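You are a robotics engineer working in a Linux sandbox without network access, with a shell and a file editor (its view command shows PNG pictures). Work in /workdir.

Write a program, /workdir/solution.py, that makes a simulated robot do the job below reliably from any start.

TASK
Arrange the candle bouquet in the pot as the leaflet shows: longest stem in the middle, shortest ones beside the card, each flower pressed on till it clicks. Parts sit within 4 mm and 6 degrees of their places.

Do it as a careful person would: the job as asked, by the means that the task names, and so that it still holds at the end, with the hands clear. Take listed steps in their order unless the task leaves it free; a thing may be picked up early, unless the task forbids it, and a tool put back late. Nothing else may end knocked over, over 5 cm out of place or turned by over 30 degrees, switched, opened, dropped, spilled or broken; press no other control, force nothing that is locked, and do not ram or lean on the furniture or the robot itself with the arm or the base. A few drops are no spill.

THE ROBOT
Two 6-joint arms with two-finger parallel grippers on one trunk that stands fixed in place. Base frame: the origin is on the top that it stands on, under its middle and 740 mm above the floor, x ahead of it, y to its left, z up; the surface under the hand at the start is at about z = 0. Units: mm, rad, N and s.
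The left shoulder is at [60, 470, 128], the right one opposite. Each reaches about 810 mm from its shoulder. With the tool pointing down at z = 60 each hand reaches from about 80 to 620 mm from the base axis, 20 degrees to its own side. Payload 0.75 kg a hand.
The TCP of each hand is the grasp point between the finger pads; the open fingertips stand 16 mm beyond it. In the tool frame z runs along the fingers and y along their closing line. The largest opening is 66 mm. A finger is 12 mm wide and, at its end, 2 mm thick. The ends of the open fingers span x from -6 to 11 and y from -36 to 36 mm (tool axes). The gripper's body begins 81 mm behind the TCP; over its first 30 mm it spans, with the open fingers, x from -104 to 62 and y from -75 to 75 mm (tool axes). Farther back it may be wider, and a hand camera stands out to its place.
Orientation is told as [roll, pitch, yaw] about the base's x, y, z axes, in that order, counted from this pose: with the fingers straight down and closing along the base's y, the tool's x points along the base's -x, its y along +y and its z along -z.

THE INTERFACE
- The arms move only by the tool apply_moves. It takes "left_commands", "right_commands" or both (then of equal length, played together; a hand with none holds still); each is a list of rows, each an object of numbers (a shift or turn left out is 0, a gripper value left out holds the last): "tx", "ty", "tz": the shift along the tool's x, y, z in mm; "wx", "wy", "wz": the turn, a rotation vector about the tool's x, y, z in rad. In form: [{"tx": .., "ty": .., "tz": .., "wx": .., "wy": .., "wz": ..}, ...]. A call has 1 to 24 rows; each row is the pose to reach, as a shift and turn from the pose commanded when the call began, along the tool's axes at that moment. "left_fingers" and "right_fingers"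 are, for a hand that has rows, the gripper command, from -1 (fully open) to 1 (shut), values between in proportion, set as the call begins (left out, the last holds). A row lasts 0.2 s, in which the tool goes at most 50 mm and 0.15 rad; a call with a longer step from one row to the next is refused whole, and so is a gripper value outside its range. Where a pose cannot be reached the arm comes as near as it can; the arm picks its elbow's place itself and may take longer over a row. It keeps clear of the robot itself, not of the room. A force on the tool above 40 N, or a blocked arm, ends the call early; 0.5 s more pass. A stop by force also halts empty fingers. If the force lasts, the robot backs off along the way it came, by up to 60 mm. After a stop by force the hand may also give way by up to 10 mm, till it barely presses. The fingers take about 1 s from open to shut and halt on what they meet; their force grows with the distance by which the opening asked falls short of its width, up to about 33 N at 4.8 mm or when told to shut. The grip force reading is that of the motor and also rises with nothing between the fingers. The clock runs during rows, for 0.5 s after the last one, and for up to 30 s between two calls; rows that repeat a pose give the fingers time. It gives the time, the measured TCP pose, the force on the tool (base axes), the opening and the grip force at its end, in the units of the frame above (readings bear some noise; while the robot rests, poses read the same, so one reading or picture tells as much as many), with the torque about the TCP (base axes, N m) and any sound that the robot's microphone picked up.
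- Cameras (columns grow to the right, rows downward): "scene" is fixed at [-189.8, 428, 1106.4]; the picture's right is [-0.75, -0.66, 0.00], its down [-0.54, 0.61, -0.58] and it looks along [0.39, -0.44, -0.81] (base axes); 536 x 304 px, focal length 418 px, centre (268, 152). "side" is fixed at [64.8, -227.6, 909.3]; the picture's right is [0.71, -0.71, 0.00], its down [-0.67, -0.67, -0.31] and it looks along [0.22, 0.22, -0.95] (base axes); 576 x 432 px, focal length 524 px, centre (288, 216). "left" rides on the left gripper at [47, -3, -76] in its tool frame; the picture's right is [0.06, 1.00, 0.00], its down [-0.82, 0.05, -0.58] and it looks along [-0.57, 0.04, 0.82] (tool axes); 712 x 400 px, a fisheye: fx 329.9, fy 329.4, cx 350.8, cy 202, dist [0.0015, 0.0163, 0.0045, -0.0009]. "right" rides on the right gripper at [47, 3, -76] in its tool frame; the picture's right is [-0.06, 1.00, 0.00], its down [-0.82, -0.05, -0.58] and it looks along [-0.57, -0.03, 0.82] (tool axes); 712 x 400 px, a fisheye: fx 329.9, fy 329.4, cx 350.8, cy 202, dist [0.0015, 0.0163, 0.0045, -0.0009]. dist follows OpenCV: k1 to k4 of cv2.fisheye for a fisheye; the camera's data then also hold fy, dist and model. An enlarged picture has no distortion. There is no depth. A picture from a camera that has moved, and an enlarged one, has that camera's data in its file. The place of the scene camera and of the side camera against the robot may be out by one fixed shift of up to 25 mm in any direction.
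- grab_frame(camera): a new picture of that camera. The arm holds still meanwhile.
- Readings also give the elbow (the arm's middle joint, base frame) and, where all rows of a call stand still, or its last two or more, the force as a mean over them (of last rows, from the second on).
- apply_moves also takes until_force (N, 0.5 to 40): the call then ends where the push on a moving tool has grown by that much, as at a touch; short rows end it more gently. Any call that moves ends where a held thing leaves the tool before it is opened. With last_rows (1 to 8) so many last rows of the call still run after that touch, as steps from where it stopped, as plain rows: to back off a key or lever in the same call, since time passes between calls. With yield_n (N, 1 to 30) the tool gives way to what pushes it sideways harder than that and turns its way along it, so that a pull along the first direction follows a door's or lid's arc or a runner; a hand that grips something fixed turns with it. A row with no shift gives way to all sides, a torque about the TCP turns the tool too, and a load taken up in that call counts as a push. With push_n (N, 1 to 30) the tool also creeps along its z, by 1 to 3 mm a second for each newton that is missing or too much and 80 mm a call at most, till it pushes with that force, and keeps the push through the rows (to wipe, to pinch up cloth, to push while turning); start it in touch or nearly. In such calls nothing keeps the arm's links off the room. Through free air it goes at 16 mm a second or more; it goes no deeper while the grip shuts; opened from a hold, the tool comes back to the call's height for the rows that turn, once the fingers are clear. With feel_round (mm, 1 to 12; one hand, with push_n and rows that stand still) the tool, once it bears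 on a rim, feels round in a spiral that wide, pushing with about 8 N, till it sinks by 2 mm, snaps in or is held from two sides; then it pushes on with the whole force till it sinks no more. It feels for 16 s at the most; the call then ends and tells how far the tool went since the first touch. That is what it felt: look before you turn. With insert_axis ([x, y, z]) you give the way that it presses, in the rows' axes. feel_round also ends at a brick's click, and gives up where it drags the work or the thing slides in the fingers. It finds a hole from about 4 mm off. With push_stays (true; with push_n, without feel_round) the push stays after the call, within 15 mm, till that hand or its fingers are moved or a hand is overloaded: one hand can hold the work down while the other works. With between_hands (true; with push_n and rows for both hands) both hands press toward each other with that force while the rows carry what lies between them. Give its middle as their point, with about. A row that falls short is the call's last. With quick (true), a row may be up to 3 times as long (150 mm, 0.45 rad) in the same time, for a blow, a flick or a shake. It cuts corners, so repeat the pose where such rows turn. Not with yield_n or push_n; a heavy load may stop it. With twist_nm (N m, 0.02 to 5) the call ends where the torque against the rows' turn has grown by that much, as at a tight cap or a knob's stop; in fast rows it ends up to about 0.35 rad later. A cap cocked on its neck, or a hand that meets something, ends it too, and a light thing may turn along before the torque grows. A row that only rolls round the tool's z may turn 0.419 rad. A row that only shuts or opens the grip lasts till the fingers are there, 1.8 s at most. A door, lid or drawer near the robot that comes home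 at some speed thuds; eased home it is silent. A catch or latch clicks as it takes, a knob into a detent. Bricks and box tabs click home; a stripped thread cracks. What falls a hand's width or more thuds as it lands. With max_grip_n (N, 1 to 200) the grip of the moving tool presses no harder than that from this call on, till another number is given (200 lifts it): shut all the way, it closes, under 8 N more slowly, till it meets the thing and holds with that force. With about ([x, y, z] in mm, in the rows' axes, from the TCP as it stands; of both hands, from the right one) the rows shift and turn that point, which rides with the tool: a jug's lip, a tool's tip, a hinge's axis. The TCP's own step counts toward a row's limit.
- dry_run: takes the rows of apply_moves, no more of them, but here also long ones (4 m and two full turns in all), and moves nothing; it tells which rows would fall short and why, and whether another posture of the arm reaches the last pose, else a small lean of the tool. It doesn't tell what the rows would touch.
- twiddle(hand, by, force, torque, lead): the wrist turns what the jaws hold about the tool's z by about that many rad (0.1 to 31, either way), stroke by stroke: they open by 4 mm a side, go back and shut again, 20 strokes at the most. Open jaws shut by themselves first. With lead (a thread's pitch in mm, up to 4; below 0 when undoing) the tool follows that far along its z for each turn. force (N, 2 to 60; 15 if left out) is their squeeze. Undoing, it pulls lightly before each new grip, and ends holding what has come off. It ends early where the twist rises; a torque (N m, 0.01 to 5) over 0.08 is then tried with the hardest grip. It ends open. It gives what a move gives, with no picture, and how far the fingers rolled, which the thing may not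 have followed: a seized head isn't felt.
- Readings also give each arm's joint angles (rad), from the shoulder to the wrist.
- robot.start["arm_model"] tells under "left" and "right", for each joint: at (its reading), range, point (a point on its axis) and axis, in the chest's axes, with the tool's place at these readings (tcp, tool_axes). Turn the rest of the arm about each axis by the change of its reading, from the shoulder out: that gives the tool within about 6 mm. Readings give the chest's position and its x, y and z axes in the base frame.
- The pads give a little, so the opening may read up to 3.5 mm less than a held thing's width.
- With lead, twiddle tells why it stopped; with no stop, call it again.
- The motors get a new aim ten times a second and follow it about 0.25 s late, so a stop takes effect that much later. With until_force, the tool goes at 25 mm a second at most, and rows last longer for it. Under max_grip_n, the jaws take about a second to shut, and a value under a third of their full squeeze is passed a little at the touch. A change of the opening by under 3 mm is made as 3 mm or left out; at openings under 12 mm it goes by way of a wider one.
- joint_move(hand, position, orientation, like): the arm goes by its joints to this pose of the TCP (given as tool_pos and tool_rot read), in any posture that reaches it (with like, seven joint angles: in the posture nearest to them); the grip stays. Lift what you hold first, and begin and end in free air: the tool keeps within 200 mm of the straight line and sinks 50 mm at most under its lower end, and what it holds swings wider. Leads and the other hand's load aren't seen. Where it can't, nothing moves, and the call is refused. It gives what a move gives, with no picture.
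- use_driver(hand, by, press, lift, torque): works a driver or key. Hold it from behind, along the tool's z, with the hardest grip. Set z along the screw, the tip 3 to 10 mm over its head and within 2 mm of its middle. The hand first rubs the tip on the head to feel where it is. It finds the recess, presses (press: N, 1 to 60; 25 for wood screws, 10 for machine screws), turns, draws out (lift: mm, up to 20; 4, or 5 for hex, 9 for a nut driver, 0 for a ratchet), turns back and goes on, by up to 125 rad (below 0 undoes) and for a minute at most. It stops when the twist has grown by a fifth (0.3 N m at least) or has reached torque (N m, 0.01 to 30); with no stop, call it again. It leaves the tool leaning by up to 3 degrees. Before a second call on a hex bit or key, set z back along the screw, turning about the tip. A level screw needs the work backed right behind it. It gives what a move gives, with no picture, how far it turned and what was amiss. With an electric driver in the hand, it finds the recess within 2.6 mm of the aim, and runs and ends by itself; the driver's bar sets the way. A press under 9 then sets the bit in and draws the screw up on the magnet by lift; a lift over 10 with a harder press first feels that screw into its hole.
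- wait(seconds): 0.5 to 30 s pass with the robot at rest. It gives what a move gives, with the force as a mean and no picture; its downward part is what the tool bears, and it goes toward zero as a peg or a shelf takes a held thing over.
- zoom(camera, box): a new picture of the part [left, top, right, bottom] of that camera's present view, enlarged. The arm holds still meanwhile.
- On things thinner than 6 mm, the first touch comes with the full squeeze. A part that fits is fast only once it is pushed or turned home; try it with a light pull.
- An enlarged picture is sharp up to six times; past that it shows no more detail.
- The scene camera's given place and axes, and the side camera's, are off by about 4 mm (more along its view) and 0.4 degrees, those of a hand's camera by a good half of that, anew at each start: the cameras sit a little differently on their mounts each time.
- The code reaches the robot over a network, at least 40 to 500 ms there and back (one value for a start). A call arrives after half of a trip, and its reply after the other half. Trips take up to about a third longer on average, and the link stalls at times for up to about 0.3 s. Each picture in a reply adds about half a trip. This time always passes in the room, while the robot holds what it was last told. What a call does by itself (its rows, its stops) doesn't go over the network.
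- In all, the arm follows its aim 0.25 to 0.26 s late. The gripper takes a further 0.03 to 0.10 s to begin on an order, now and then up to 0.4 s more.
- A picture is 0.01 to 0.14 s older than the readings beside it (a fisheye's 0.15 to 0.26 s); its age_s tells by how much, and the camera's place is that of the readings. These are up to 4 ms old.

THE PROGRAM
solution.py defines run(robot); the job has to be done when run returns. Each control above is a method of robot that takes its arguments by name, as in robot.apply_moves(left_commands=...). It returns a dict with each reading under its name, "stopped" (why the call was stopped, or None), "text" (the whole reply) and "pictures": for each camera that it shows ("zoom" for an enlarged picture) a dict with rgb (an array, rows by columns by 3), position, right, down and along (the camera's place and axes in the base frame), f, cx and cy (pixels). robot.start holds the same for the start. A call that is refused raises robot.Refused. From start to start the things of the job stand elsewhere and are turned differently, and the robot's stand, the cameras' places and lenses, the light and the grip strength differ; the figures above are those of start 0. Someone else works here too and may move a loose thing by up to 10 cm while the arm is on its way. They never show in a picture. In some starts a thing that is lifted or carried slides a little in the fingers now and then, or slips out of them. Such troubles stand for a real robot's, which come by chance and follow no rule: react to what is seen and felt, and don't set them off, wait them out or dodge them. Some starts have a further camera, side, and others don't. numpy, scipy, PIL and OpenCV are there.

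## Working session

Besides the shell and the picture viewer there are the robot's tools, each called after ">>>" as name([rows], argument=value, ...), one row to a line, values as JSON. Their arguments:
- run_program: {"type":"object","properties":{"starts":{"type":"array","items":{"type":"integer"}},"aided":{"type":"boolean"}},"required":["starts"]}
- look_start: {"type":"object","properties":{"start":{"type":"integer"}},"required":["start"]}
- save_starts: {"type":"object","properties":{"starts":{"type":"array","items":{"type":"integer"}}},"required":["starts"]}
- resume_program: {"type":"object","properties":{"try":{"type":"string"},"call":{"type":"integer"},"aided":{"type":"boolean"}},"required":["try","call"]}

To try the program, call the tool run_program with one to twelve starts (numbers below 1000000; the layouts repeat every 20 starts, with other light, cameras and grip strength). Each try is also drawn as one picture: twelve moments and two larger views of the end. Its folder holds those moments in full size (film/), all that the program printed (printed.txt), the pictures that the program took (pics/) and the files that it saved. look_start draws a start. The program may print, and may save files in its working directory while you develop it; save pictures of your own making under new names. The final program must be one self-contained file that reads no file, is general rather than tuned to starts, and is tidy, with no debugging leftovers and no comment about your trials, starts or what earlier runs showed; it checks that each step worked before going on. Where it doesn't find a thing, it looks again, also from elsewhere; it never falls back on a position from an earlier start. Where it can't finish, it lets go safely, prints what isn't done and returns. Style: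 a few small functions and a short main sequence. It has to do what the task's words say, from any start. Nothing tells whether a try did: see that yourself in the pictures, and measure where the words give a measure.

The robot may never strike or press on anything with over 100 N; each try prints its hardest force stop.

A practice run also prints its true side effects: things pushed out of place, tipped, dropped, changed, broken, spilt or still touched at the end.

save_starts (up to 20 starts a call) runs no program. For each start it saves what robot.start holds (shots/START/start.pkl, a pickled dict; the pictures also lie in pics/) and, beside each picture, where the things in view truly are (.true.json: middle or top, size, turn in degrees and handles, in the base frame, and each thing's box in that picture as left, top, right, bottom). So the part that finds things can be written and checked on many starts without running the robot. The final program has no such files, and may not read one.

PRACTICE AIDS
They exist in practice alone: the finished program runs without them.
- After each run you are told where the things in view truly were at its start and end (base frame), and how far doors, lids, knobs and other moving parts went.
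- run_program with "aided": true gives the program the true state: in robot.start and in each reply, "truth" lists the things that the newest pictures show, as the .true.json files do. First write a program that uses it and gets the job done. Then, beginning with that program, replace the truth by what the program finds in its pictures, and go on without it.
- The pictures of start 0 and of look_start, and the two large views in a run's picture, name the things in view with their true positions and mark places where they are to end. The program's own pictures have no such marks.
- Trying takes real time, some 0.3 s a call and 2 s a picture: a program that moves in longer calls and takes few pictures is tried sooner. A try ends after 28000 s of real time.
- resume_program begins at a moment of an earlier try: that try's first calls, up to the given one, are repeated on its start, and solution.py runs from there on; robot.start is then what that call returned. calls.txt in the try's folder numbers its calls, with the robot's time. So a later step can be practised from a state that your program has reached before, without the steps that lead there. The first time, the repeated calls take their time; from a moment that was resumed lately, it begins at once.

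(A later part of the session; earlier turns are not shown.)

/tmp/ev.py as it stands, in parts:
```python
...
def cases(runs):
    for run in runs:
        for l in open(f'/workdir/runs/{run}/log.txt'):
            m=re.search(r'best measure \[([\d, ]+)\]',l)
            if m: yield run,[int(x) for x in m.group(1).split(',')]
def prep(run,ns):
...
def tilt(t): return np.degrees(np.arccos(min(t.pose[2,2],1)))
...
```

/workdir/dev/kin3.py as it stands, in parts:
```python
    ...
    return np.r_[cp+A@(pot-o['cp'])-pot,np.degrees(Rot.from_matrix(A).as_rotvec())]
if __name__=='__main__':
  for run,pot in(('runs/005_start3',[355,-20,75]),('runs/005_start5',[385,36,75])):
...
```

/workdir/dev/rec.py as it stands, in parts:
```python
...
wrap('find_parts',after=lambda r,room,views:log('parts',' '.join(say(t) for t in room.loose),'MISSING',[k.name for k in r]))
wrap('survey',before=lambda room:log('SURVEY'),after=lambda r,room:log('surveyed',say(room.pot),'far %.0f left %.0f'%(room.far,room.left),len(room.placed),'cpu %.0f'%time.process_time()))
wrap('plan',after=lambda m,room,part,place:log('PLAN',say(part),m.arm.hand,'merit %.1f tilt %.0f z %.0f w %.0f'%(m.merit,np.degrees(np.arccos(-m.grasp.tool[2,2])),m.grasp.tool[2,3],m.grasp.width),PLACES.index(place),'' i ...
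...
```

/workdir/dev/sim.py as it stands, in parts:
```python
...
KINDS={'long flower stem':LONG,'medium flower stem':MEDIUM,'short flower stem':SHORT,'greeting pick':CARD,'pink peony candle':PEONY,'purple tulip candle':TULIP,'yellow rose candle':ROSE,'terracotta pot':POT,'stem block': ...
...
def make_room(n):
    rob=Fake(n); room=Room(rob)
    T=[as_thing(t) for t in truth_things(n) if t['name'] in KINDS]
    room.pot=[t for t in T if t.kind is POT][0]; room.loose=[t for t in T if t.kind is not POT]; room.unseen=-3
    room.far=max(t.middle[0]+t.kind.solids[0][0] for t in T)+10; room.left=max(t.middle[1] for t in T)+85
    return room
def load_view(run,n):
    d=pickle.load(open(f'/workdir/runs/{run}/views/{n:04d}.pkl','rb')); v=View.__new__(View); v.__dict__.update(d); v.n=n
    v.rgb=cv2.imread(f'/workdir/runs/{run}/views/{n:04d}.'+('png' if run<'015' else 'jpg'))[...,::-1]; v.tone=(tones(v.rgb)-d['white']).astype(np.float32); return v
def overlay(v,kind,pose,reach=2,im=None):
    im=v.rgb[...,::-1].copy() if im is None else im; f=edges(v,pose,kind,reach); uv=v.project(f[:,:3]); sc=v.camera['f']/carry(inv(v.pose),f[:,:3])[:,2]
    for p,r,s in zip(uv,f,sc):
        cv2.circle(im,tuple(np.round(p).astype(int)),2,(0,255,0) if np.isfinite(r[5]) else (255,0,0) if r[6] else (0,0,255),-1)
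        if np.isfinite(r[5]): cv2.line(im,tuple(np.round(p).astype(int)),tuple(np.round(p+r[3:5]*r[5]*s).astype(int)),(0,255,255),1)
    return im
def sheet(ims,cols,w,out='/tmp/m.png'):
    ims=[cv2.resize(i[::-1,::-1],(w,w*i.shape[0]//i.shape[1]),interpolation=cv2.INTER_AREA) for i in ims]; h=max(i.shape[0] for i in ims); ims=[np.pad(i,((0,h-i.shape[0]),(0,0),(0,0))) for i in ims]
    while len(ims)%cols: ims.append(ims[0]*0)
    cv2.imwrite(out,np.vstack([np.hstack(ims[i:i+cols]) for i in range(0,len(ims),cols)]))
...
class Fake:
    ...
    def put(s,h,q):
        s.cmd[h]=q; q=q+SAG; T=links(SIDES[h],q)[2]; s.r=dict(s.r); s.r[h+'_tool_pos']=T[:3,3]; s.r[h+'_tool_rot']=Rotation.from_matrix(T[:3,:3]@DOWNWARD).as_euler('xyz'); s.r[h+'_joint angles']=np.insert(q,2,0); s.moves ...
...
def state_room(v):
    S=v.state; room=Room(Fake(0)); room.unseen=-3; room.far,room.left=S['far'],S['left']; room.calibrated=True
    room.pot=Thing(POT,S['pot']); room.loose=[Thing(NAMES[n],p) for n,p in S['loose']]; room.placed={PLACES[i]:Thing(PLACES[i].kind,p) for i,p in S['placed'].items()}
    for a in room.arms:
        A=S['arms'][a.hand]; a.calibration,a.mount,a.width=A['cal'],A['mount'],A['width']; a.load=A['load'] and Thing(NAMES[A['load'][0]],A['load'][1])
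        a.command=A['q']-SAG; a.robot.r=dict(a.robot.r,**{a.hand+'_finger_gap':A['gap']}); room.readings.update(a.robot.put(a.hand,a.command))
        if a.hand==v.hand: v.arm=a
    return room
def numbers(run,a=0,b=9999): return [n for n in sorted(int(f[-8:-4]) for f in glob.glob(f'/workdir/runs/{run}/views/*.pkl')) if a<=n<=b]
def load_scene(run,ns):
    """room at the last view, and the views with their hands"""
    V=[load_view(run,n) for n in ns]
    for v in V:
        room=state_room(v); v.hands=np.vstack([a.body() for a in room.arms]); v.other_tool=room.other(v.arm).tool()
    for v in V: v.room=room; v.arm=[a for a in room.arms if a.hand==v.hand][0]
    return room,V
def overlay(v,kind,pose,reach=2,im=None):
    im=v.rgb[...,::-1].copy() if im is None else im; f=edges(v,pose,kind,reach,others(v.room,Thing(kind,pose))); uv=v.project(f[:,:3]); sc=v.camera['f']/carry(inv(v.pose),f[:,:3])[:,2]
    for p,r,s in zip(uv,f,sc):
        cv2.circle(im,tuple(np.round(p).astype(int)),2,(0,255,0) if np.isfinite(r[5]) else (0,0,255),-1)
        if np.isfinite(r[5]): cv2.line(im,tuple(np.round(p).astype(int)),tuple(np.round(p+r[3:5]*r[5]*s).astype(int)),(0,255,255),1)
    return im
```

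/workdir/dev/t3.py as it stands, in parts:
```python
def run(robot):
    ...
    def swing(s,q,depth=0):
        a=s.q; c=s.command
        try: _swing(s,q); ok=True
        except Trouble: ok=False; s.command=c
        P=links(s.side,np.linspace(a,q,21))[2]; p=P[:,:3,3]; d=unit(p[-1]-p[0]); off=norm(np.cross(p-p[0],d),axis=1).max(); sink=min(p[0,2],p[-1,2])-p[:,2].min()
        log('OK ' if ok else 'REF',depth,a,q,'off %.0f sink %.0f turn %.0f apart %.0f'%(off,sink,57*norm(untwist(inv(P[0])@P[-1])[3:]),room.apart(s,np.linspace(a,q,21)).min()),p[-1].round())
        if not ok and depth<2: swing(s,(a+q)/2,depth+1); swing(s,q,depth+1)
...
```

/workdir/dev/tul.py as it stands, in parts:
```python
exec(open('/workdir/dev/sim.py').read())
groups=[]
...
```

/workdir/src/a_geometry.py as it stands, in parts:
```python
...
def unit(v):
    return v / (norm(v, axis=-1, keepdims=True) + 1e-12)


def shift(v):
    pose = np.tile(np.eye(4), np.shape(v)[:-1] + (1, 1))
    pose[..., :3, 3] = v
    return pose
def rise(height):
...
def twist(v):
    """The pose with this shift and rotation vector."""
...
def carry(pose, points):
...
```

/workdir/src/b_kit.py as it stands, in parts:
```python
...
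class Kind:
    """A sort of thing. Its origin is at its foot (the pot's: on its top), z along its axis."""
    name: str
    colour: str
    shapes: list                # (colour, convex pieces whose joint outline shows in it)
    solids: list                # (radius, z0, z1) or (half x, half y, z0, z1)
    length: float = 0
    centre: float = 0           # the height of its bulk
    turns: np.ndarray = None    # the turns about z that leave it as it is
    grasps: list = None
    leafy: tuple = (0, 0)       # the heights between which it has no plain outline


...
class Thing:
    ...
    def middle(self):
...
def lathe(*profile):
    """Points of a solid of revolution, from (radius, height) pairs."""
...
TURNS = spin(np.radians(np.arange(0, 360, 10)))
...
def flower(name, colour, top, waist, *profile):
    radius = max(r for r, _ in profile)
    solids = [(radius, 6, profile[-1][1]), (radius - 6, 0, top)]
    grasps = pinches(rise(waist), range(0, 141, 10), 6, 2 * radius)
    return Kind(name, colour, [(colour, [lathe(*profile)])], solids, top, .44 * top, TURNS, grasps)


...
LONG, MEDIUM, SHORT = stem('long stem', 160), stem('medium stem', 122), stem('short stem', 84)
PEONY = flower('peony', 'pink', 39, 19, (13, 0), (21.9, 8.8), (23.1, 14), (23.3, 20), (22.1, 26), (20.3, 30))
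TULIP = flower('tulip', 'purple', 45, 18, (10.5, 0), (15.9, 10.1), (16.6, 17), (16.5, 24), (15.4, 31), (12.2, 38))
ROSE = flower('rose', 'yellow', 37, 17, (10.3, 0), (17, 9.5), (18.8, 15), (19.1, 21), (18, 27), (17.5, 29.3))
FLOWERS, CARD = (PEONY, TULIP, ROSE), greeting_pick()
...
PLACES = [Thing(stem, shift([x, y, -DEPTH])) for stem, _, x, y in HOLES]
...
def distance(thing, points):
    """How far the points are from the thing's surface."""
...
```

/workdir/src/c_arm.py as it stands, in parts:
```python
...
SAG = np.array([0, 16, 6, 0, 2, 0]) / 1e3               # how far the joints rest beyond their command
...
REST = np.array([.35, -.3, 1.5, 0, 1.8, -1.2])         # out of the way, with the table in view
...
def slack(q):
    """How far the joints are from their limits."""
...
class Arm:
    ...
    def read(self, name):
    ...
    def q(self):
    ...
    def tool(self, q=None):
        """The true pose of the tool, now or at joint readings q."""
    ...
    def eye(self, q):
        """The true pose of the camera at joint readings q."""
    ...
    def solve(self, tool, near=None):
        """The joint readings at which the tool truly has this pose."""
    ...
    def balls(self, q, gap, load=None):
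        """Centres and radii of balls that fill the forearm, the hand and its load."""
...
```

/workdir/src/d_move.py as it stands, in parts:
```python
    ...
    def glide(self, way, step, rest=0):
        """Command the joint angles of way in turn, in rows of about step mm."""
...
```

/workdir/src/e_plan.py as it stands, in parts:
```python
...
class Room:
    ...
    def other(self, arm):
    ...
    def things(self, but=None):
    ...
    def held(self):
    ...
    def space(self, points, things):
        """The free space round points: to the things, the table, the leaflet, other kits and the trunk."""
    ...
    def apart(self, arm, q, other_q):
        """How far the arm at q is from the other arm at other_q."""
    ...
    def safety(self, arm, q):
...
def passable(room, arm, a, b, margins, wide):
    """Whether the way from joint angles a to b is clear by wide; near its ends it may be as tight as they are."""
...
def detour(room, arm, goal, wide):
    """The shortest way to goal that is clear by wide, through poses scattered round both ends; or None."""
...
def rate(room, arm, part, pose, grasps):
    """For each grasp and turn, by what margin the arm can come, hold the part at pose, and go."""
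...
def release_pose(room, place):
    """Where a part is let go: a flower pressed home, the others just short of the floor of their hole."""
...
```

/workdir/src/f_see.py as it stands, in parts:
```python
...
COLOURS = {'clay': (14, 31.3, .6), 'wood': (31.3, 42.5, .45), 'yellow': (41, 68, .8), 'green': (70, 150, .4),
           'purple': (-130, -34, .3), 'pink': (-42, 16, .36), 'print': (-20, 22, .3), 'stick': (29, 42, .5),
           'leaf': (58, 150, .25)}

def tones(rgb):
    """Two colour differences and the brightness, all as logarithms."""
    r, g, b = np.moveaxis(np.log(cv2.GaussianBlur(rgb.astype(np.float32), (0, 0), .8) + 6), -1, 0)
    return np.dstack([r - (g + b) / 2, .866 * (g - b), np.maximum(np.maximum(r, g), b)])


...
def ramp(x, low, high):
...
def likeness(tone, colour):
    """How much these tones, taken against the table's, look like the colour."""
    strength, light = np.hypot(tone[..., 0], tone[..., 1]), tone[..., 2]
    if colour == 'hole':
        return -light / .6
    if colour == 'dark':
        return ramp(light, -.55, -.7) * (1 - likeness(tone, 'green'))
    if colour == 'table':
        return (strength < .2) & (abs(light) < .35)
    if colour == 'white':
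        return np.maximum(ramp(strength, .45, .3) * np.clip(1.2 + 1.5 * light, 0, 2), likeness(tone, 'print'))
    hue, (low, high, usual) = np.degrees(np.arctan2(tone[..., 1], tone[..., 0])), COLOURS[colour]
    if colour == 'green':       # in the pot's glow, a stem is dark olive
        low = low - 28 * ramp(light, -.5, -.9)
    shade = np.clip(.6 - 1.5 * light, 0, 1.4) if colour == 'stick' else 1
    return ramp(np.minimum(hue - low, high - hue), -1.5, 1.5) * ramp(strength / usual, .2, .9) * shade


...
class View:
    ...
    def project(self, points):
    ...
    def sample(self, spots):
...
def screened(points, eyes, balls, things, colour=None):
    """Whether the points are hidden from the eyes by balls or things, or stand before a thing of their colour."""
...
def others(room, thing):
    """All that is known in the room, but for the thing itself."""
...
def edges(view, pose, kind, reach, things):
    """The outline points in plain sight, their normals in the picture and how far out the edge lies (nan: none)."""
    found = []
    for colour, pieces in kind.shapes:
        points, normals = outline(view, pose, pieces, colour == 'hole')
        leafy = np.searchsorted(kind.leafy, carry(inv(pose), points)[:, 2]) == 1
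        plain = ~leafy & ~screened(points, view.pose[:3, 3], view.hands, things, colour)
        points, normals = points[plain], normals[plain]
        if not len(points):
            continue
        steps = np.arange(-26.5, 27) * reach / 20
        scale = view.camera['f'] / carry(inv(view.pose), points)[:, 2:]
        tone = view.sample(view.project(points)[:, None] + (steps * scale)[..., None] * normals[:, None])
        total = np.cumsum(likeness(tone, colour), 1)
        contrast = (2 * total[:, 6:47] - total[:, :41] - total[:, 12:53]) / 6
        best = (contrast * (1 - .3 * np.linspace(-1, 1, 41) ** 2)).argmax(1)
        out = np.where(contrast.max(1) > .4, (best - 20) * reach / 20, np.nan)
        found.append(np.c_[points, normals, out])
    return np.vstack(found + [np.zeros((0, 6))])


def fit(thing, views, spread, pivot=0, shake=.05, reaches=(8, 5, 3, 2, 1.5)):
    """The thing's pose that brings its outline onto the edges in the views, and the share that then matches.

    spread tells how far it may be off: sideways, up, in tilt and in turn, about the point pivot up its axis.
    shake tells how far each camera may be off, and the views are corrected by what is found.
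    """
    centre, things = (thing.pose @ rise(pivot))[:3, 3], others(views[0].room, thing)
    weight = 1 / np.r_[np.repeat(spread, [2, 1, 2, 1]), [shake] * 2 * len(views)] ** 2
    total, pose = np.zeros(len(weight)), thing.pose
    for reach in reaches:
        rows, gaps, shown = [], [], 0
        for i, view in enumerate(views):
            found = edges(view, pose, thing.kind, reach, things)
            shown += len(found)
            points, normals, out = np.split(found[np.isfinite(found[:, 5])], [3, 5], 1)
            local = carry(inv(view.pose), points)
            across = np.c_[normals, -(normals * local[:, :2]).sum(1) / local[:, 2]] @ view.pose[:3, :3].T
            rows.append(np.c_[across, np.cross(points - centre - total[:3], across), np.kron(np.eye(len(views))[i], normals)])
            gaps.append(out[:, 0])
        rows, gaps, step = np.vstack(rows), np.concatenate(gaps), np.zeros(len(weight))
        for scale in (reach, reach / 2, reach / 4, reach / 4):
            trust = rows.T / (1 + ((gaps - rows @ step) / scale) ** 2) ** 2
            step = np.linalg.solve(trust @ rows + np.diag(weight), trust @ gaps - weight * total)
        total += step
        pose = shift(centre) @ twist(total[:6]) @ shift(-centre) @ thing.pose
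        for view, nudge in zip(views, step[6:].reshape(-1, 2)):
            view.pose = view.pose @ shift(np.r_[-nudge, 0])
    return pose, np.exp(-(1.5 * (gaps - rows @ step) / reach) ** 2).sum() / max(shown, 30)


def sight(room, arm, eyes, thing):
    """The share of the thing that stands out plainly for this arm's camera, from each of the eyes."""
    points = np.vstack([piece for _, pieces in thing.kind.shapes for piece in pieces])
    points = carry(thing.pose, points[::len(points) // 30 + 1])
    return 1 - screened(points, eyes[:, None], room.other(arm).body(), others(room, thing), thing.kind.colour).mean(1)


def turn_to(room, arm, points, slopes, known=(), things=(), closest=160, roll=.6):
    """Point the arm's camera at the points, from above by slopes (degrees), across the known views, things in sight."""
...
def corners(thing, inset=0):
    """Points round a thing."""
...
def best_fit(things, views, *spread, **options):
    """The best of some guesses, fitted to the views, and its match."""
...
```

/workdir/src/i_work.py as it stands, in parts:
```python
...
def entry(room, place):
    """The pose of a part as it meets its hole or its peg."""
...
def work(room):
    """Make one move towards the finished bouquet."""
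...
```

View /tmp/m.png

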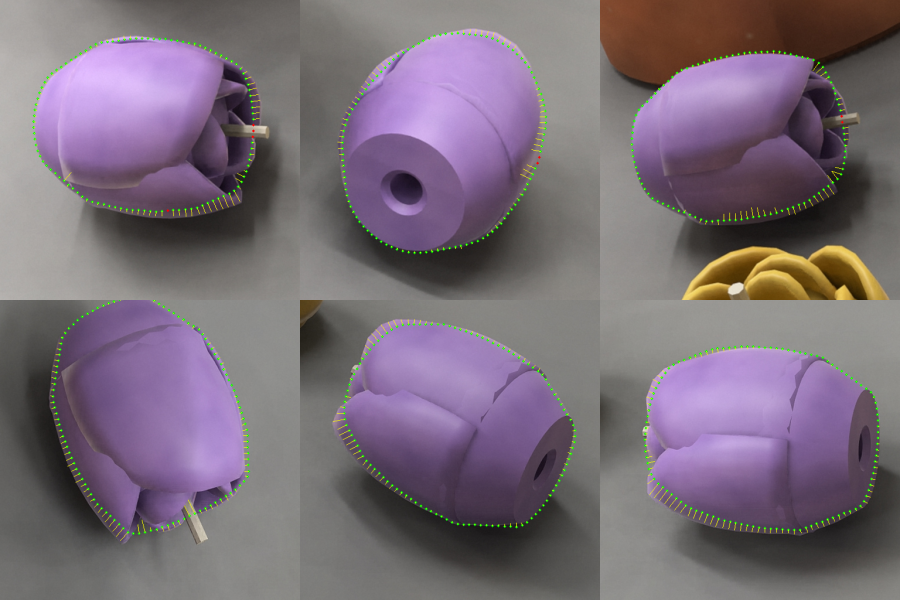

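```bash
cd /workdir && python3 - <<'E'
def sub(f,a,b,n=1):
    s=open(f).read(); assert a in s,(f,a); open(f,'w').write(s.replace(a,b) if n==0 else s.replace(a,b,n))
f='src/b_kit.py'
sub(f,"    leafy: tuple = (0, 0)       # the heights between which it has no plain outline\n","    ragged: tuple = (0, 0)      # the heights between which leaves or petals blur its outline\n")
sub(f,"solids, top, .44 * top, TURNS, grasps)","solids, top, .44 * top, TURNS, grasps, (profile[1][1] + .3, top))")
f='src/f_see.py'
sub(f,"""        leafy = np.searchsorted(kind.leafy, carry(inv(pose), points)[:, 2]) == 1
        plain = ~leafy & ~screened(""","""        plain = ~screened(""")
sub(f,"""their normals in the picture and how far out the edge lies (nan: none).""","""their normals in the picture, how far out the edge lies (nan: none), their weight.""")
sub(f,"""        found.append(np.c_[points, normals, out])
    return np.vstack(found + [np.zeros((0, 6))])""","""        ragged = np.searchsorted(kind.ragged, carry(inv(pose), points)[:, 2]) == 1
        found.append(np.c_[points, normals, out, np.where(ragged, RAGGED, 1)])
    return np.vstack(found + [np.zeros((0, 7))])""")
sub(f,"def tones(","RAGGED=.1\ndef tones(")
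s=open(f).read(); i=s.index("    weight = 1 / np.r_"); j=s.index("def sight(")
s=s[:i]+'''    prior = 1 / np.r_[np.repeat(spread, [2, 1, 2, 1]), [shake] * 2 * len(views)] ** 2
    total, pose = np.zeros(len(prior)), thing.pose
    for reach in reaches:
        rows, gaps, weights, shown = [], [], [], np.zeros(2)
        for i, view in enumerate(views):
            found = edges(view, pose, thing.kind, reach, things)
            shown += len(found), found[:, 6].sum()
            points, normals, out, weight = np.split(found[np.isfinite(found[:, 5])], [3, 5, 6], 1)
            local = carry(inv(view.pose), points)
            across = np.c_[normals, -(normals * local[:, :2]).sum(1) / local[:, 2]] @ view.pose[:3, :3].T
            rows.append(np.c_[across, np.cross(points - centre - total[:3], across), np.kron(np.eye(len(views))[i], normals)])
            gaps.append(out[:, 0])
            weights.append(weight[:, 0])
        rows, gaps, weights, step = np.vstack(rows), np.concatenate(gaps), np.concatenate(weights), np.zeros(len(prior))
        for scale in (reach, reach / 2, reach / 4, reach / 4):
            trust = rows.T * weights / (1 + weights ** .5 * ((gaps - rows @ step) / scale) ** 2) ** 2
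            step = np.linalg.solve(trust @ rows + np.diag(prior), trust @ gaps - prior * total)
        total += step
        pose = shift(centre) @ twist(total[:6]) @ shift(-centre) @ thing.pose
        for view, nudge in zip(views, step[6:].reshape(-1, 2)):
            view.pose = view.pose @ shift(np.r_[-nudge, 0])
    matched = weights @ np.exp(-weights ** .5 * (1.5 * (gaps - rows @ step) / reach) ** 2)
    return pose, matched / (shown[1] + 1e-9) * min(shown[0] / 30, 1)


'''+s[j:]
open(f,'w').write(s)
E
cat > /tmp/c.py <<'E'
exec(open('/tmp/ev.py').read().split("if __name__")[0])
seen=set(); E=[]
for run,ns in cases(['017_start0','017_start10','017_start3','017_start5']):
    if (run,ns[0]) in seen: continue
    seen.add((run,ns[0])); v=load_view(run,ns[-1])
    if not any(a['load'] and a['load'][0] in('peony','tulip','rose') for a in v.state['arms'].values()): continue
    room,V,arm,load,m=prep(run,ns)
    L=[t for t in V[-1].truth if KINDS.get(t['name']) is load.kind]; t=min(L,key=lambda t:norm(np.array(t['centre'])-load.middle))
    if t['tilt']>30: continue
    out=[]; e=[]
    for RAGGED in (1,.1,.02):
        r,mm=best_fit([load],V,[6,6,.2,.1],inv(arm.load.pose)[2,3],reaches=(12,8,5,3,2,1.5)); out.append('t%4.1f m%.2f'%(tilt(r),mm)); e.append(tilt(r)-t['tilt'])
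    E.append(e); print(run[9:],ns[0],load.kind.name[:4],'true t%d'%t['tilt'],*out)
print(np.sqrt(np.mean(np.square(E),0)))
E
python3 /tmp/c.py
```

```text
0 567 peon true t1 t 2.5 m0.64 t 2.9 m0.86 t 3.1 m0.89
0 576 peon true t1 t 4.2 m0.78 t 1.9 m0.83 t 1.5 m0.86
0 586 peon true t4 t 2.1 m0.75 t 2.3 m0.80 t 2.2 m0.81
0 677 tuli true t1 t 5.5 m0.70 t 3.0 m0.82 t 2.8 m0.84
0 688 tuli true t0 t 2.4 m0.68 t 4.2 m0.82 t 3.9 m0.86
0 784 tuli true t2 t 4.2 m0.76 t 4.3 m0.86 t 3.7 m0.88
0 795 tuli true t2 t 3.8 m0.74 t 2.0 m0.83 t 1.8 m0.92
0 875 rose true t1 t 6.6 m0.61 t 1.0 m0.82 t 0.9 m0.83
0 884 rose true t7 t 2.8 m0.57 t 2.6 m0.47 t 1.6 m0.46
0 1014 rose true t0 t 5.7 m0.69 t 5.1 m0.72 t 5.2 m0.77
0 1025 rose true t6 t 2.8 m0.72 t 3.2 m0.79 t 3.2 m0.80
0 1111 rose true t0 t 1.8 m0.76 t 0.7 m0.82 t 1.0 m0.82
0 1121 rose true t0 t 5.4 m0.73 t 3.5 m0.80 t 3.4 m0.82
10 487 peon true t1 t 4.4 m0.74 t 3.6 m0.88 t 2.8 m0.89
10 499 peon true t0 t 4.4 m0.72 t 3.0 m0.84 t 3.1 m0.88
10 509 peon true t4 t 3.8 m0.64 t 3.7 m0.84 t 3.2 m0.86
10 600 tuli true t1 t 2.3 m0.71 t 1.9 m0.93 t 1.9 m0.96
10 609 tuli true t0 t 3.2 m0.72 t 0.9 m0.92 t 0.8 m0.95
10 684 tuli true t3 t 4.3 m0.75 t 2.3 m0.86 t 1.5 m0.87
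10 694 tuli true t3 t 3.3 m0.68 t 2.8 m0.86 t 2.4 m0.89
10 780 rose true t0 t 3.9 m0.67 t 1.1 m0.79 t 1.6 m0.82
10 790 rose true t0 t 4.3 m0.79 t 0.5 m0.92 t 0.4 m0.93
10 859 rose true t1 t 4.1 m0.77 t 0.9 m0.85 t 1.0 m0.86
10 868 rose true t0 t 3.2 m0.52 t 8.7 m0.61 t 6.8 m0.59
3 639 peon true t0 t 3.1 m0.81 t 2.9 m0.90 t 2.5 m0.90
3 648 peon true t1 t 5.7 m0.68 t 3.4 m0.86 t 3.5 m0.88
3 786 tuli true t0 t 4.4 m0.74 t 1.2 m0.96 t 1.2 m0.99
3 800 tuli true t0 t 2.9 m0.80 t 0.4 m0.90 t 0.5 m0.91
3 882 tuli true t1 t 4.3 m0.67 t 1.5 m0.79 t 1.3 m0.80
3 891 tuli true t1 t 6.2 m0.78 t 2.5 m0.89 t 2.2 m0.93
3 966 rose true t1 t 2.8 m0.72 t 2.7 m0.84 t 3.0 m0.84
3 975 rose true t1 t 5.8 m0.66 t 2.0 m0.86 t 1.9 m0.87
3 1458 rose true t0 t 2.6 m0.77 t 1.4 m0.75 t 0.7 m0.75
3 1467 rose true t0 t 0.4 m0.69 t 3.8 m0.77 t 3.7 m0.77
5 499 peon true t0 t 4.2 m0.68 t 3.1 m0.84 t 2.3 m0.86
5 511 peon true t0 t 3.9 m0.77 t 2.1 m0.84 t 2.3 m0.86
5 520 peon true t4 t 3.1 m0.73 t 3.0 m0.83 t 3.3 m0.86
[3.4 2.6 2.4]
```

```bash
cd /workdir && cat > /tmp/b.py <<'E'
exec(open('/tmp/ev.py').read().split("if __name__")[0])
ims=[]; RAGGED=.05
for run,ns in (('017_start5',[511,515]),('017_start0',[1014,1019]),('017_start10',[868,873])):
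    ns=numbers(run,ns[0])[:2]
    room,V,arm,load,m=prep(run,ns)
    r,mm=best_fit([load],V,[3,3,.001,.1],inv(arm.load.pose)[2,3],reaches=(6,4,3,2,1.5)); print(mm,tilt(r))
    for v in V:
        im=overlay(v,r.kind,r.pose,2); c=v.project(r.middle[None])[0].astype(int); h=150
        im=np.pad(im,((h,h),(h,h),(0,0)))[c[1]:c[1]+2*h,c[0]:c[0]+2*h]; ims.append(im)
sheet(ims[::2]+ims[1::2],3,420)
E
python3 /tmp/b.py
```

```text
0.8146684550426134 0.3391829276385532
0.6085463380507488 0.32933808140469734
0.525876394161959 0.38504599585813887
```

View /tmp/m.png

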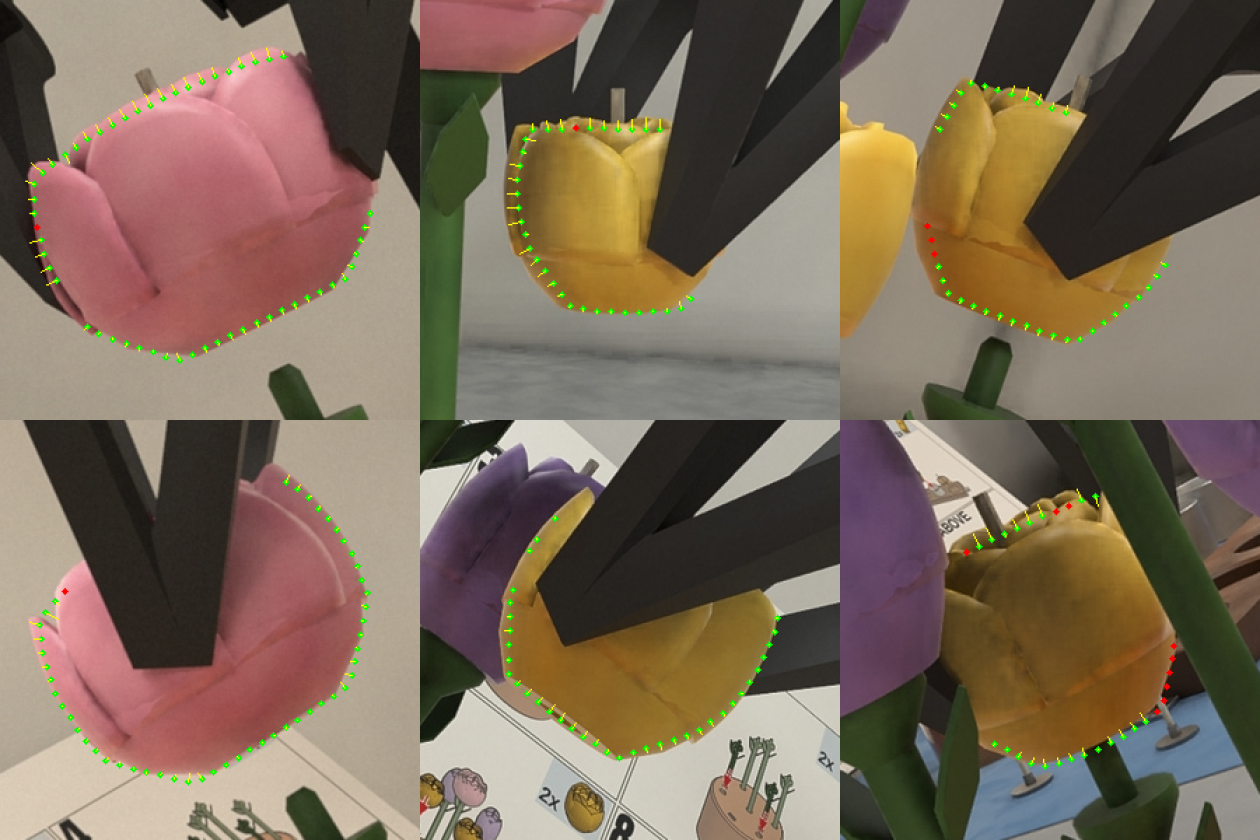

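```bash
cd /workdir && cat > /tmp/c.py <<'E'
exec(open('/tmp/ev.py').read().split("if __name__")[0])
seen=set(); RAGGED=.02; D={k:[] for k in FLOWERS}; COLOURS['yellow']=(28,68,1.)
for run,ns in cases(['017_start0','017_start10','017_start3','017_start5']):
    if (run,ns[0]) in seen: continue
    seen.add((run,ns[0])); v=load_view(run,ns[-1])
    if not any(a['load'] and a['load'][0] in('peony','tulip','rose') for a in v.state['arms'].values()): continue
    room,V,arm,load,m=prep(run,ns)
    L=[t for t in V[-1].truth if KINDS.get(t['name']) is load.kind]; t=min(L,key=lambda t:norm(np.array(t['centre'])-load.middle))
    if t['tilt']>1: continue
    load=Thing(load.kind,shift(load.middle)@rise(-load.kind.centre)); D[load.kind].append((load,V))
for kind,C in D.items():
    P=kind.shapes[0][1][0]; prof=np.c_[P[::36,0],P[::36,2]]
    for it in range(4):
        A=[];b=[];T=[]
        for ci,(load,V) in enumerate(C):
            load.pose,m=fit(load,V,[3,3,.001,.1],kind.centre,reaches=(4,3,2))
            for v in V:
                f=edges(v,load.pose,kind,2,others(v.room,load)); f=f[f[:,6]==1]
                sc=v.camera['f']/carry(inv(v.pose),f[:,:3])[:,2:]; 
                if len(f): T.append(v.sample((v.project(f[:,:3])-1.5*sc*f[:,3:5])[None])[0])
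                f=f[np.isfinite(f[:,5])]; loc=carry(inv(load.pose),f[:,:3]); n=np.c_[f[:,3:5],0*f[:,3]]@v.pose[:3,:3].T
                rad=(unit(loc*[1,1,0])*n).sum(1); s=loc[:,2]/prof[1,1]; row=np.zeros((len(f),2+3*len(C))); row[:,0]=rad*(1-s); row[:,1]=rad*s; row[:,2+3*ci:5+3*ci]=n; A.append(row); b.append(f[:,5])
        A=np.vstack(A); b=np.concatenate(b); x=least_squares(lambda x:np.r_[A@x-b,.05*x],np.zeros(A.shape[1]),loss='cauchy',f_scale=.3).x
        prof[:2,0]+=x[:2]; kind.shapes[0][1][0]=lathe(*prof)
    T=np.vstack(T); print(kind.name,len(C),prof[:2].ravel().round(2),'res',np.percentile(abs(A@x-b),[50,90]).round(2),'hue',np.percentile(np.degrees(np.arctan2(T[:,1],T[:,0])),[1,5,50,95]),'str',np.percentile(np.hypot(T[:,0],T[:,1]),[1,5,50,95]).round(2),'light',np.percentile(T[:,2],[5,50,95]))
    print('   tilts',[round(tilt(Thing(kind,fit(load,V,[3,3,.2,.1],kind.centre)[0])),1) for load,V in C])
E
python3 /tmp/c.py
```

```text
peony 8 [11.2  0.  22.2  8.8] res [0.2 0.6] hue [-9.4 -7.4 -1.6  2.4] str [0.3 0.4 0.5 0.5] light [-0.3 -0.1  0.1]
   tilts [np.float64(0.9), np.float64(0.7), np.float64(0.6), np.float64(1.0), np.float64(0.3), np.float64(1.0), np.float64(1.7), np.float64(1.6)]
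tulip 8 [10.2  0.  15.9 10.1] res [0.1 0.3] hue [-72.5 -69.8 -55.7 -44.4] str [0.2 0.2 0.3 0.3] light [-0.8 -0.6 -0.3]
   tilts [np.float64(1.6), np.float64(3.5), np.float64(1.4), np.float64(0.4), np.float64(1.0), np.float64(0.3), np.float64(1.5), np.float64(2.0)]
rose 12 [10.6  0.  18.2  9.5] res [0.1 0.7] hue [30.6 39.1 44.3 46.5] str [0.2 0.7 1.  1.3] light [-0.3 -0.2  0. ]
   tilts [np.float64(0.3), np.float64(4.3), np.float64(1.3), np.float64(1.2), np.float64(3.2), np.float64(0.7), np.float64(1.4), np.float64(6.7), np.float64(2.2), np.float64(1.3), np.float64(0.4), np.float64(2.9)]
```

```bash
cd /workdir && python3 - <<'E'
def sub(f,a,b,n=1):
    s=open(f).read(); assert a in s,(f,a); open(f,'w').write(s.replace(a,b) if n==0 else s.replace(a,b,n))
f='src/b_kit.py'
sub(f,"(13, 0), (21.9, 8.8)","(11.2, 0), (22.2, 8.8)"); sub(f,"(10.5, 0), (15.9","(10.2, 0), (15.9"); sub(f,"(10.3, 0), (17, 9.5), (18.8, 15), (19.1, 21)","(10.6, 0), (18.2, 9.5), (19, 15), (19.1, 21)")
f='src/f_see.py'
sub(f,"RAGGED=.1\n",""); sub(f,"RAGGED",".05")
sub(f,"""    if colour == 'green':       # in the pot's glow, a stem is dark olive
        low = low - 28 * ramp(light, -.5, -.9)
""","""    if colour in ('green', 'yellow'):       # in the pot's glow a stem turns dark olive, and a rose deep orange
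        low = low - (28 * ramp(light, -.5, -.9) if colour == 'green' else 6 * ramp(strength, .7, .9))
""")
sub(f,"""    points = carry(thing.pose, points[::len(points) // 30 + 1])
""","""    points = points[np.searchsorted(thing.kind.ragged, points[:, 2]) != 1]
    points = carry(thing.pose, points[::len(points) // 30 + 1])
""")
E
./lg 017_start3 496 532 | cut -c1-120 | grep -v find_placed; sed -n '495,502p;520,533p' runs/017_start3/calls.txt | cut -c1-100; ls runs/017_start3/views | sed -n '/049[0-9].pkl/p;/05[0-3][0-9].pkl/p' | tr '\n' ' '; ls runs/017_start0/views | sed -n '/018[0-9].pkl/p;/09[0-2][0-9].pkl/p' | tr '\n' ' '
```

```text
499 TROUBLE no free way for the left arm ['measure', 'two_views', 'look', 'turn_to', 'travel']
500 SURVEY
531 TROUBLE no free way for the left arm ['arrange', 'survey', 'sweep', 'turn_to', 'travel']
532 SURVEY
495 699.2 s joint_move
496 700.7 s joint_move
497 703.0 s joint_move
498 704.1 s wait
499 704.2 s zoom
500 729.1 s apply_moves
501 731.2 s joint_move
502 733.7 s joint_move
520 753.1 s joint_move
521 754.2 s wait
522 754.3 s grab_frame
523 758.2 s joint_move
524 759.3 s wait
525 759.4 s grab_frame
526 761.2 s joint_move
527 762.3 s wait
528 762.3 s grab_frame
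529 763.7 s joint_move
530 764.8 s wait
531 764.9 s grab_frame
532 767.6 s apply_moves
533 769.6 s joint_move
0494.pkl 0499.pkl 0505.pkl 0508.pkl 0512.pkl 0516.pkl 0519.pkl 0522.pkl 0525.pkl 0528.pkl 0531.pkl 0537.pkl 0183.pkl 0185.pkl 0904.pkl 0907.pkl 0910.pkl 0916.pkl 0919.pkl 0922.pkl 0928.pkl 
```

```bash
cd /workdir && cat > /tmp/d.py <<'E'
exec(open('/workdir/dev/sim.py').read())
np.set_printoptions(precision=2)
def tr(room,arm,*goals):
    print('  goals',len(goals),'start',arm.q,arm.tool()[:3,3].round(),'safety %.1f'%room.safety(arm,arm.q[None])[0],'apart %.0f'%room.apart(arm,arm.q[None],room.other(arm).q)[0])
    for g in goals[:3]:
        print('    ',g,arm.tool(g)[:3,3].round(),'%.0f'%room.safety(arm,g[None])[0],[ (lambda w:len(w) if w else 0)(detour(room,arm,g,w)) for w in(40,18,12)])
travel=tr
room,V=load_scene('017_start3',[499]); L,R=room.arms; load,=room.held(); under=room.placed[PLACES[0]]
look=lambda: turn_to(room,L,np.r_[corners(load),carry(entry(room,PLACES[5]),lathe((9,-50)))],(0,25),[V[0].pose],[load,under]); look()
room,V=load_scene('017_start3',[531]); L,R=room.arms; room.unseen=215; turn_to(room,L,np.array([[330,-210,40]]),(60,85),[V[0].pose],closest=270)
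room,V=load_scene('017_start0',[910]); L,R=room.arms; room.unseen=245; turn_to(room,R,np.array([[380,170,40]]),(60,85),[V[0].pose],closest=270)
room,V=load_scene('017_start0',[185]); L,R=room.arms
part=min([t for t in room.loose if t.kind is MEDIUM],key=lambda t:t.middle[1]); goal=release_pose(room,PLACES[1])
g=[g for g in MEDIUM.grasps if abs(np.degrees(np.arccos(-g.tool[2,2]))-55)<1 and abs(g.tool[2,3]-68)<1.5]
r=rate(room,R,part,part.pose,g); i,j=np.unravel_index(r.argmax(),r.shape); print(r.max()); T=part.pose@TURNS[j]@g[i].tool
L.command=REST-SAG; room.readings.update(L.robot.put('left',L.command)); room.readings['right_finger_gap']=23; R.opening=23
tr(room,R,R.solve(T@rise(-50),R.solve(T,np.zeros(6))))
E
python3 /tmp/d.py
```

```text
  goals 5 start [ 0.56  0.35  1.48  1.16  1.26 -1.62] [388.  67. 224.] safety 37.1 apart 57
     [ 1.57 -0.    2.02  1.7  -0.91 -0.81] [224.  42. 222.] 57 [0, 3, 0]
     [ 1.44 -0.11  2.12  1.55 -0.62 -0.34] [241.  47. 233.] 40 [0, 3, 2]
     [ 1.54  0.17  1.74  1.91 -1.09 -1.27] [249.  16. 223.] 33 [0, 0, 0]
  goals 1 start [ 1.39  0.46  0.79 -0.17  1.57  0.52] [195. -43. 278.] safety 43.3 apart 172
     [ 1.41  0.44  0.73 -0.59  1.42 -1.59] [264. -51. 346.] 73 [1, 1, 1]
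  goals 0 start [ 1.36  0.32  0.94 -0.21  1.28  2.12] [210.  54. 327.] safety 49.1 apart 211
7.186741733551026
  goals 1 start [ 0.35 -0.31  1.5  -0.    1.8  -1.2 ] [ 312. -370.  348.] safety 134.8 apart 533
     [ 0.8   0.9   0.86  0.9   1.03 -1.39] [414.  88. 100.] 7 [0, 0, 0]
```

```bash
cd /workdir && cat > dev/dry.py <<'E'
exec(open('/workdir/dev/sim.py').read())
import copy
class View:
    def __init__(s,room,arm,points=None,border=0): s.room=room; s.pose=arm.eye(arm.q); s.other_tool=room.other(arm).tool(); s.arm=arm
def fit(thing,*a,**k): return thing.pose,1.
def watch(*a): pass
def upside_down(*a): return 0
def refit(g,*a): return g[0],1.
def stands(f,v): return f.pose[2,2]>.9
Arm.holds=lambda s:True
_grip=Arm.grip
def _g(s,o): _grip(s,o)
Arm.glide_=Arm.glide
def _glide(s,way,step,rest=0):
    s.command=way[-1]; s.robot.r=dict(s.robot.r,**{s.hand+'_finger_gap':max(s.opening,s.width)}); s.readings.update(s.robot.put(s.hand,s.command)); s.readings['clicked']=False
Arm.glide=_glide
def _go(s,tool,*a,**k): s.glide([s.reach(tool)-SAG],1); return 0
Arm.slide=Arm.settle=Arm.creep=_go
def _lower(s,tool,force,*a):
    if force>30: tool=rise(15)@tool
    _go(s,tool); s.readings['clicked']=force>30; return 0
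Arm.lower=_lower
def snapshot(room,arm): return dict(pot=room.pot.pose,loose=[(t.kind.name,t.pose) for t in room.loose],placed={PLACES.index(p):t.pose for p,t in room.placed.items()},far=room.far,left=room.left,
      arms={a.hand:dict(q=a.q,cal=a.calibration,mount=a.mount,gap=a.read('finger_gap'),width=a.width,load=a.load and (a.load.kind.name,a.load.pose)) for a in room.arms})
PROBLEMS=[]; STATS=[]
_travel=travel
def travel(room,arm,*goals):
    if goals and not passable(room,arm,arm.q,goals[0],room.safety(arm,np.array([arm.q,goals[0]])),40): PROBLEMS.append((snapshot(room,arm),arm.hand,goals[0],sys._getframe(1).f_code.co_name))
    return _travel(room,arm,*goals)
_plan=plan
def plan(room,part,place):
    m=_plan(room,part,place); STATS.append('%d%s%s%.0f'%(PLACES.index(place),m.arm.hand[0],'' if m.place else 'R',m.merit)); return m
if __name__=='__main__':
  for n in map(int,sys.argv[1:]):
    room=make_room(n); t=time.process_time(); STATS.clear(); PROBLEMS.clear()
    for a in room.arms: a.glide([REST-SAG],1)
    for _ in range(25):
        if len(room.placed)==11 or room.setbacks>3: break
        try: work(room)
        except Trouble as e:
            import traceback; STATS.append('<%s %s>'%(e,[f.name for f in traceback.extract_tb(e.__traceback__)][2:-2])); room.setbacks+=1
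            for a in room.arms: a.glide([REST-SAG],1)
    print(n,len(room.placed),'cpu %.0f'%(time.process_time()-t),*STATS,flush=True); pickle.dump(PROBLEMS,open(f'/tmp/prob{n}.pkl','wb'))
E
export OMP_NUM_THREADS=1 OPENBLAS_NUM_THREADS=1; (python3 dev/dry.py 0 2 4 6 8 10 12 14 16 18 > /tmp/o0 2>&1 & python3 dev/dry.py 1 3 5 7 9 11 13 15 17 19 > /tmp/o1 2>&1; wait); cat /tmp/o0 /tmp/o1 | cut -c1-400
```

```text
Still running in the background as job /tmp/bash_jobs.1000/011402d90b5e (pid 5048).
```

```bash
cat /tmp/bash_jobs.1000/011402d90b5e/stdout | cut -c1-330
```

```text
0 1 cpu 15 0l6 1r5 <no free way for the right arm ['take', 'seize', 'approach']> 1r5 <no free way for the right arm ['take', 'seize', 'approach']> 1r5 <no free way for the right arm ['take', 'seize', 'approach']> 1r5 <no free way for the right arm ['take', 'seize', 'approach']>
2 11 cpu 70 0l6 1l6 2l6 3l6 4l6 5r7 7rR4 7l6 6r7 9l7 8r7 10l5
4 11 cpu 49 0l6 1l6 2l6 3r4 4l6 5r7 6l7 7l4 8r7 9r7 10lR-1 10r1
6 11 cpu 58 0l6 1r6 2l6 3l4 4l5 5r7 7l3 6r6 9l7 8r7 10l5
8 11 cpu 73 0l6 1l6 2l6 3l6 4l4 5r7 7l5 6r6 9l7 8r7 10l5
10 11 cpu 54 0l6 1l6 2l6 3l6 4l5 5r7 7l7 6r7 9l7 8r7 10l5
12 11 cpu 69 0l6 1l6 2l6 3l5 4l4 5r7 7l6 6r7 9l7 8r7 10l5
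14 8 cpu 132 0l6 1l6 2l6 3l6 4l5 5r7 7l5 6r7 9r7 <no free way for the left arm ['deliver', 'line_up', 'measure', 'two_views', 'look', 'turn_to']> <no free way for the left arm ['deliver', 'line_up', 'measure', 'two_views', 'look', 'turn_to']> <no free way for the left arm ['deliver', 'line_up', 'measure', 'two_views', 'look', 't
16 11 cpu 55 0l6 1r6 2l6 3r6 4l6 5r7 7l7 6r6 9l7 8r7 10l5
18 11 cpu 71 0l6 2l6 1l6 3lR-2 3r1 4l4 5r7 6rR5 6l7 7r3 8r7 9r7 10lR-1 10r1
1 11 cpu 52 0l6 2l6 1l6 4l6 3l5 5r7 6r6 7r5 9l7 8r7 10l5
3 11 cpu 56 0l6 1r6 2l6 3l6 4l6 5r7 7l6 6r6 9l7 8r7 10l5
5 11 cpu 51 0l6 1l6 2l6 3l6 4l5 5r7 7rR1 7l5 6r7 9l7 8r7 10l5
7 1 cpu 15 0l6 1r6 <no free way for the right arm ['take', 'seize', 'approach']> 1r6 <no free way for the right arm ['take', 'seize', 'approach']> 1r6 <no free way for the right arm ['take', 'seize', 'approach']> 1r6 <no free way for the right arm ['take', 'seize', 'approach']>
9 11 cpu 56 0l6 1l6 2l6 3l6 4l4 5r7 7lR1 7l5 6r7 9l7 8r7 10l5
11 10 cpu 86 0l6 2l6 1l6 4l6 3l6 5r7 <no free way for the left arm ['deliver', 'line_up', 'measure', 'two_views', 'look', 'turn_to']> 6l7 7r7 8l7 9r7 10lR-21 <the greeting pick cannot be brought to its place []> 10lR-21 <the greeting pick cannot be brought to its place []> 10lR-21 <the greeting pick cannot be brought to its plac
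13 11 cpu 65 0l6 1r6 2l6 3l6 4l4 5r7 7r6 6r7 9r7 8r7 10r5
15 10 cpu 47 0l6 2r6 1l6 4r6 3l4 5r7 6l7 7r6 8l7 9r6 10l-26 <the greeting pick cannot be brought to its place []> 10l-26 <the greeting pick cannot be brought to its place []> 10l-26 <the greeting pick cannot be brought to its place []> 10l-26 <the greeting pick cannot be brought to its place []>
17 11 cpu 75 0l6 1l6 2l6 3l6 4l6 5r7 7l7 6r6 9l7 8r7 <no free way for the left arm ['deliver', 'line_up', 'measure', 'two_views', 'look', 'turn_to']> 10l5
19 8 cpu 112 0l6 1r6 2l6 3l6 4l4 5r7 7l7 6r6 9r7 <no free way for the left arm ['deliver', 'line_up', 'measure', 'two_views', 'look', 'turn_to']> <no free way for the left arm ['deliver', 'line_up', 'measure', 'two_views', 'look', 'turn_to']> <no free way for the right arm ['deliver', 'line_up', 'hover', 'approach']> 9r7 <no fre
```

```bash
cd /workdir && cat > /tmp/pb.py <<'E'
exec(open('/workdir/dev/sim.py').read())
np.set_printoptions(precision=2)
class S: pass
def setup(p):
    v=S(); v.state,v.hand=p[0],p[1]; room=state_room(v)
    for a in room.arms: a.opening=0 if a.load else a.read('finger_gap')
    return room,v.arm
def why(room,arm,q):
    c,r=arm.balls(q[None],arm.read('finger_gap'),arm.load); d={t.kind.name[:6]:(distance(t,c)-r).min() for t in room.things()[::-1]}
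    d={}
    for t in room.things(): k=t.kind.name[:5]; x=(distance(t,c)-r)[0]; d[k]=min(d.get(k,(999,)),(round(float(x.min())),int(x.argmin())))
    x=(room.space(c,[])-r)[0]; d['walls']=(round(float(x.min())),int(x.argmin())); d['arm']=(round(room.apart(arm,q[None],room.other(arm).q)[0]-20),0)
    return sorted(d.items(),key=lambda kv:kv[1])[:3]
if __name__=='__main__':
  for n in (0,7,14,19):
    P=pickle.load(open(f'/tmp/prob{n}.pkl','rb'))
    P=[p for p in P if p[3]==('approach' if n<10 else 'turn_to')]
    p=P[-1]; room,arm=setup(p); print(n,arm.hand,'pot',room.pot.pose[:2,3].round(),'far',room.far,'other',room.other(arm).tool()[:3,3].round(),room.other(arm).tool()[:3,2])
    for q in (arm.q,p[2]): print('   ',q,arm.tool(q)[:3,3].round(),arm.tool(q)[:3,2],why(room,arm,q))
    if n<10:
        for d in ([0,0,30],[0,0,80],[0,0,150]): q=arm.solve(shift(d)@arm.tool(p[2]),p[2]); print('     up',d,'%.2f'%slack(q),why(room,arm,q))
E
python3 /tmp/pb.py
```

```text
0 right pot [368. -29.] far 442.0 other [319. 375. 343.] [ 0.13 -0.05 -0.99]
    [ 0.35 -0.3   1.5  -0.    1.8  -1.2 ] [ 319. -375.  343.] [ 0.13  0.05 -0.99] [('walls', (139, 0)), ('tulip', (317, 21)), ('long ', (337, 13))]
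    [ 0.79  0.8   0.99  0.98  0.96 -1.4 ] [416.  81. 115.] [-0.16  0.8  -0.57] [('long ', (4, 12)), ('mediu', (21, 21)), ('pot', (32, 15))]
     up [0, 0, 30] 0.40 [('long ', (-4, 12)), ('mediu', (28, 23)), ('walls', (56, 6))]
     up [0, 0, 80] 0.41 [('long ', (26, 12)), ('mediu', (61, 25)), ('walls', (85, 6))]
     up [0, 0, 150] 0.04 [('long ', (75, 15)), ('mediu', (125, 25)), ('walls', (126, 6))]
7 right pot [345. -12.] far 461.0 other [319. 375. 343.] [ 0.13 -0.05 -0.99]
    [ 0.35 -0.3   1.5  -0.    1.8  -1.2 ] [ 319. -375.  343.] [ 0.13  0.05 -0.99] [('walls', (139, 0)), ('tulip', (322, 20)), ('long ', (346, 13))]
    [ 0.81  0.84  1.    0.98  0.82 -1.35] [431.  93.  91.] [-0.06  0.82 -0.57] [('long ', (17, 12)), ('pot', (23, 67)), ('mediu', (29, 21))]
     up [0, 0, 30] 0.36 [('long ', (11, 12)), ('mediu', (21, 21)), ('pot', (46, 15))]
     up [0, 0, 80] 0.39 [('long ', (19, 12)), ('mediu', (43, 25)), ('walls', (80, 6))]
     up [0, 0, 150] 0.22 [('long ', (72, 12)), ('mediu', (102, 25)), ('walls', (120, 6))]
14 left pot [328. -31.] far 442.3 other [298.  -0. 160.] [ 0.46 -0.2  -0.87]
    [ 0.5   0.55  1.43  1.06  1.5  -2.02] [377.  98. 137.] [-0.53 -0.7  -0.48] [('walls', (56, 6)), ('mediu', (62, 21)), ('tulip', (64, 21))]
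    [ 1.77  0.07  2.27  1.52 -0.98 -0.04] [147.  64. 140.] [ 0.73 -0.58 -0.36] [('arm', (52, 0)), ('walls', (54, 15)), ('greet', (57, 23))]
19 left pot [310. -22.] far 479.0 other [282.  10. 178.] [ 0.45 -0.22 -0.87]
    [ 0.51  0.59  1.35  1.03  1.63 -1.93] [370. 103. 142.] [-0.62 -0.63 -0.47] [('greet', (60, 24)), ('mediu', (62, 21)), ('walls', (64, 7))]
    [ 1.91 -0.16  2.43  1.7  -1.04 -0.72] [119. 126. 158.] [ 0.7  -0.58 -0.42] [('walls', (52, 73)), ('arm', (89, 0)), ('short', (178, 21))]
```

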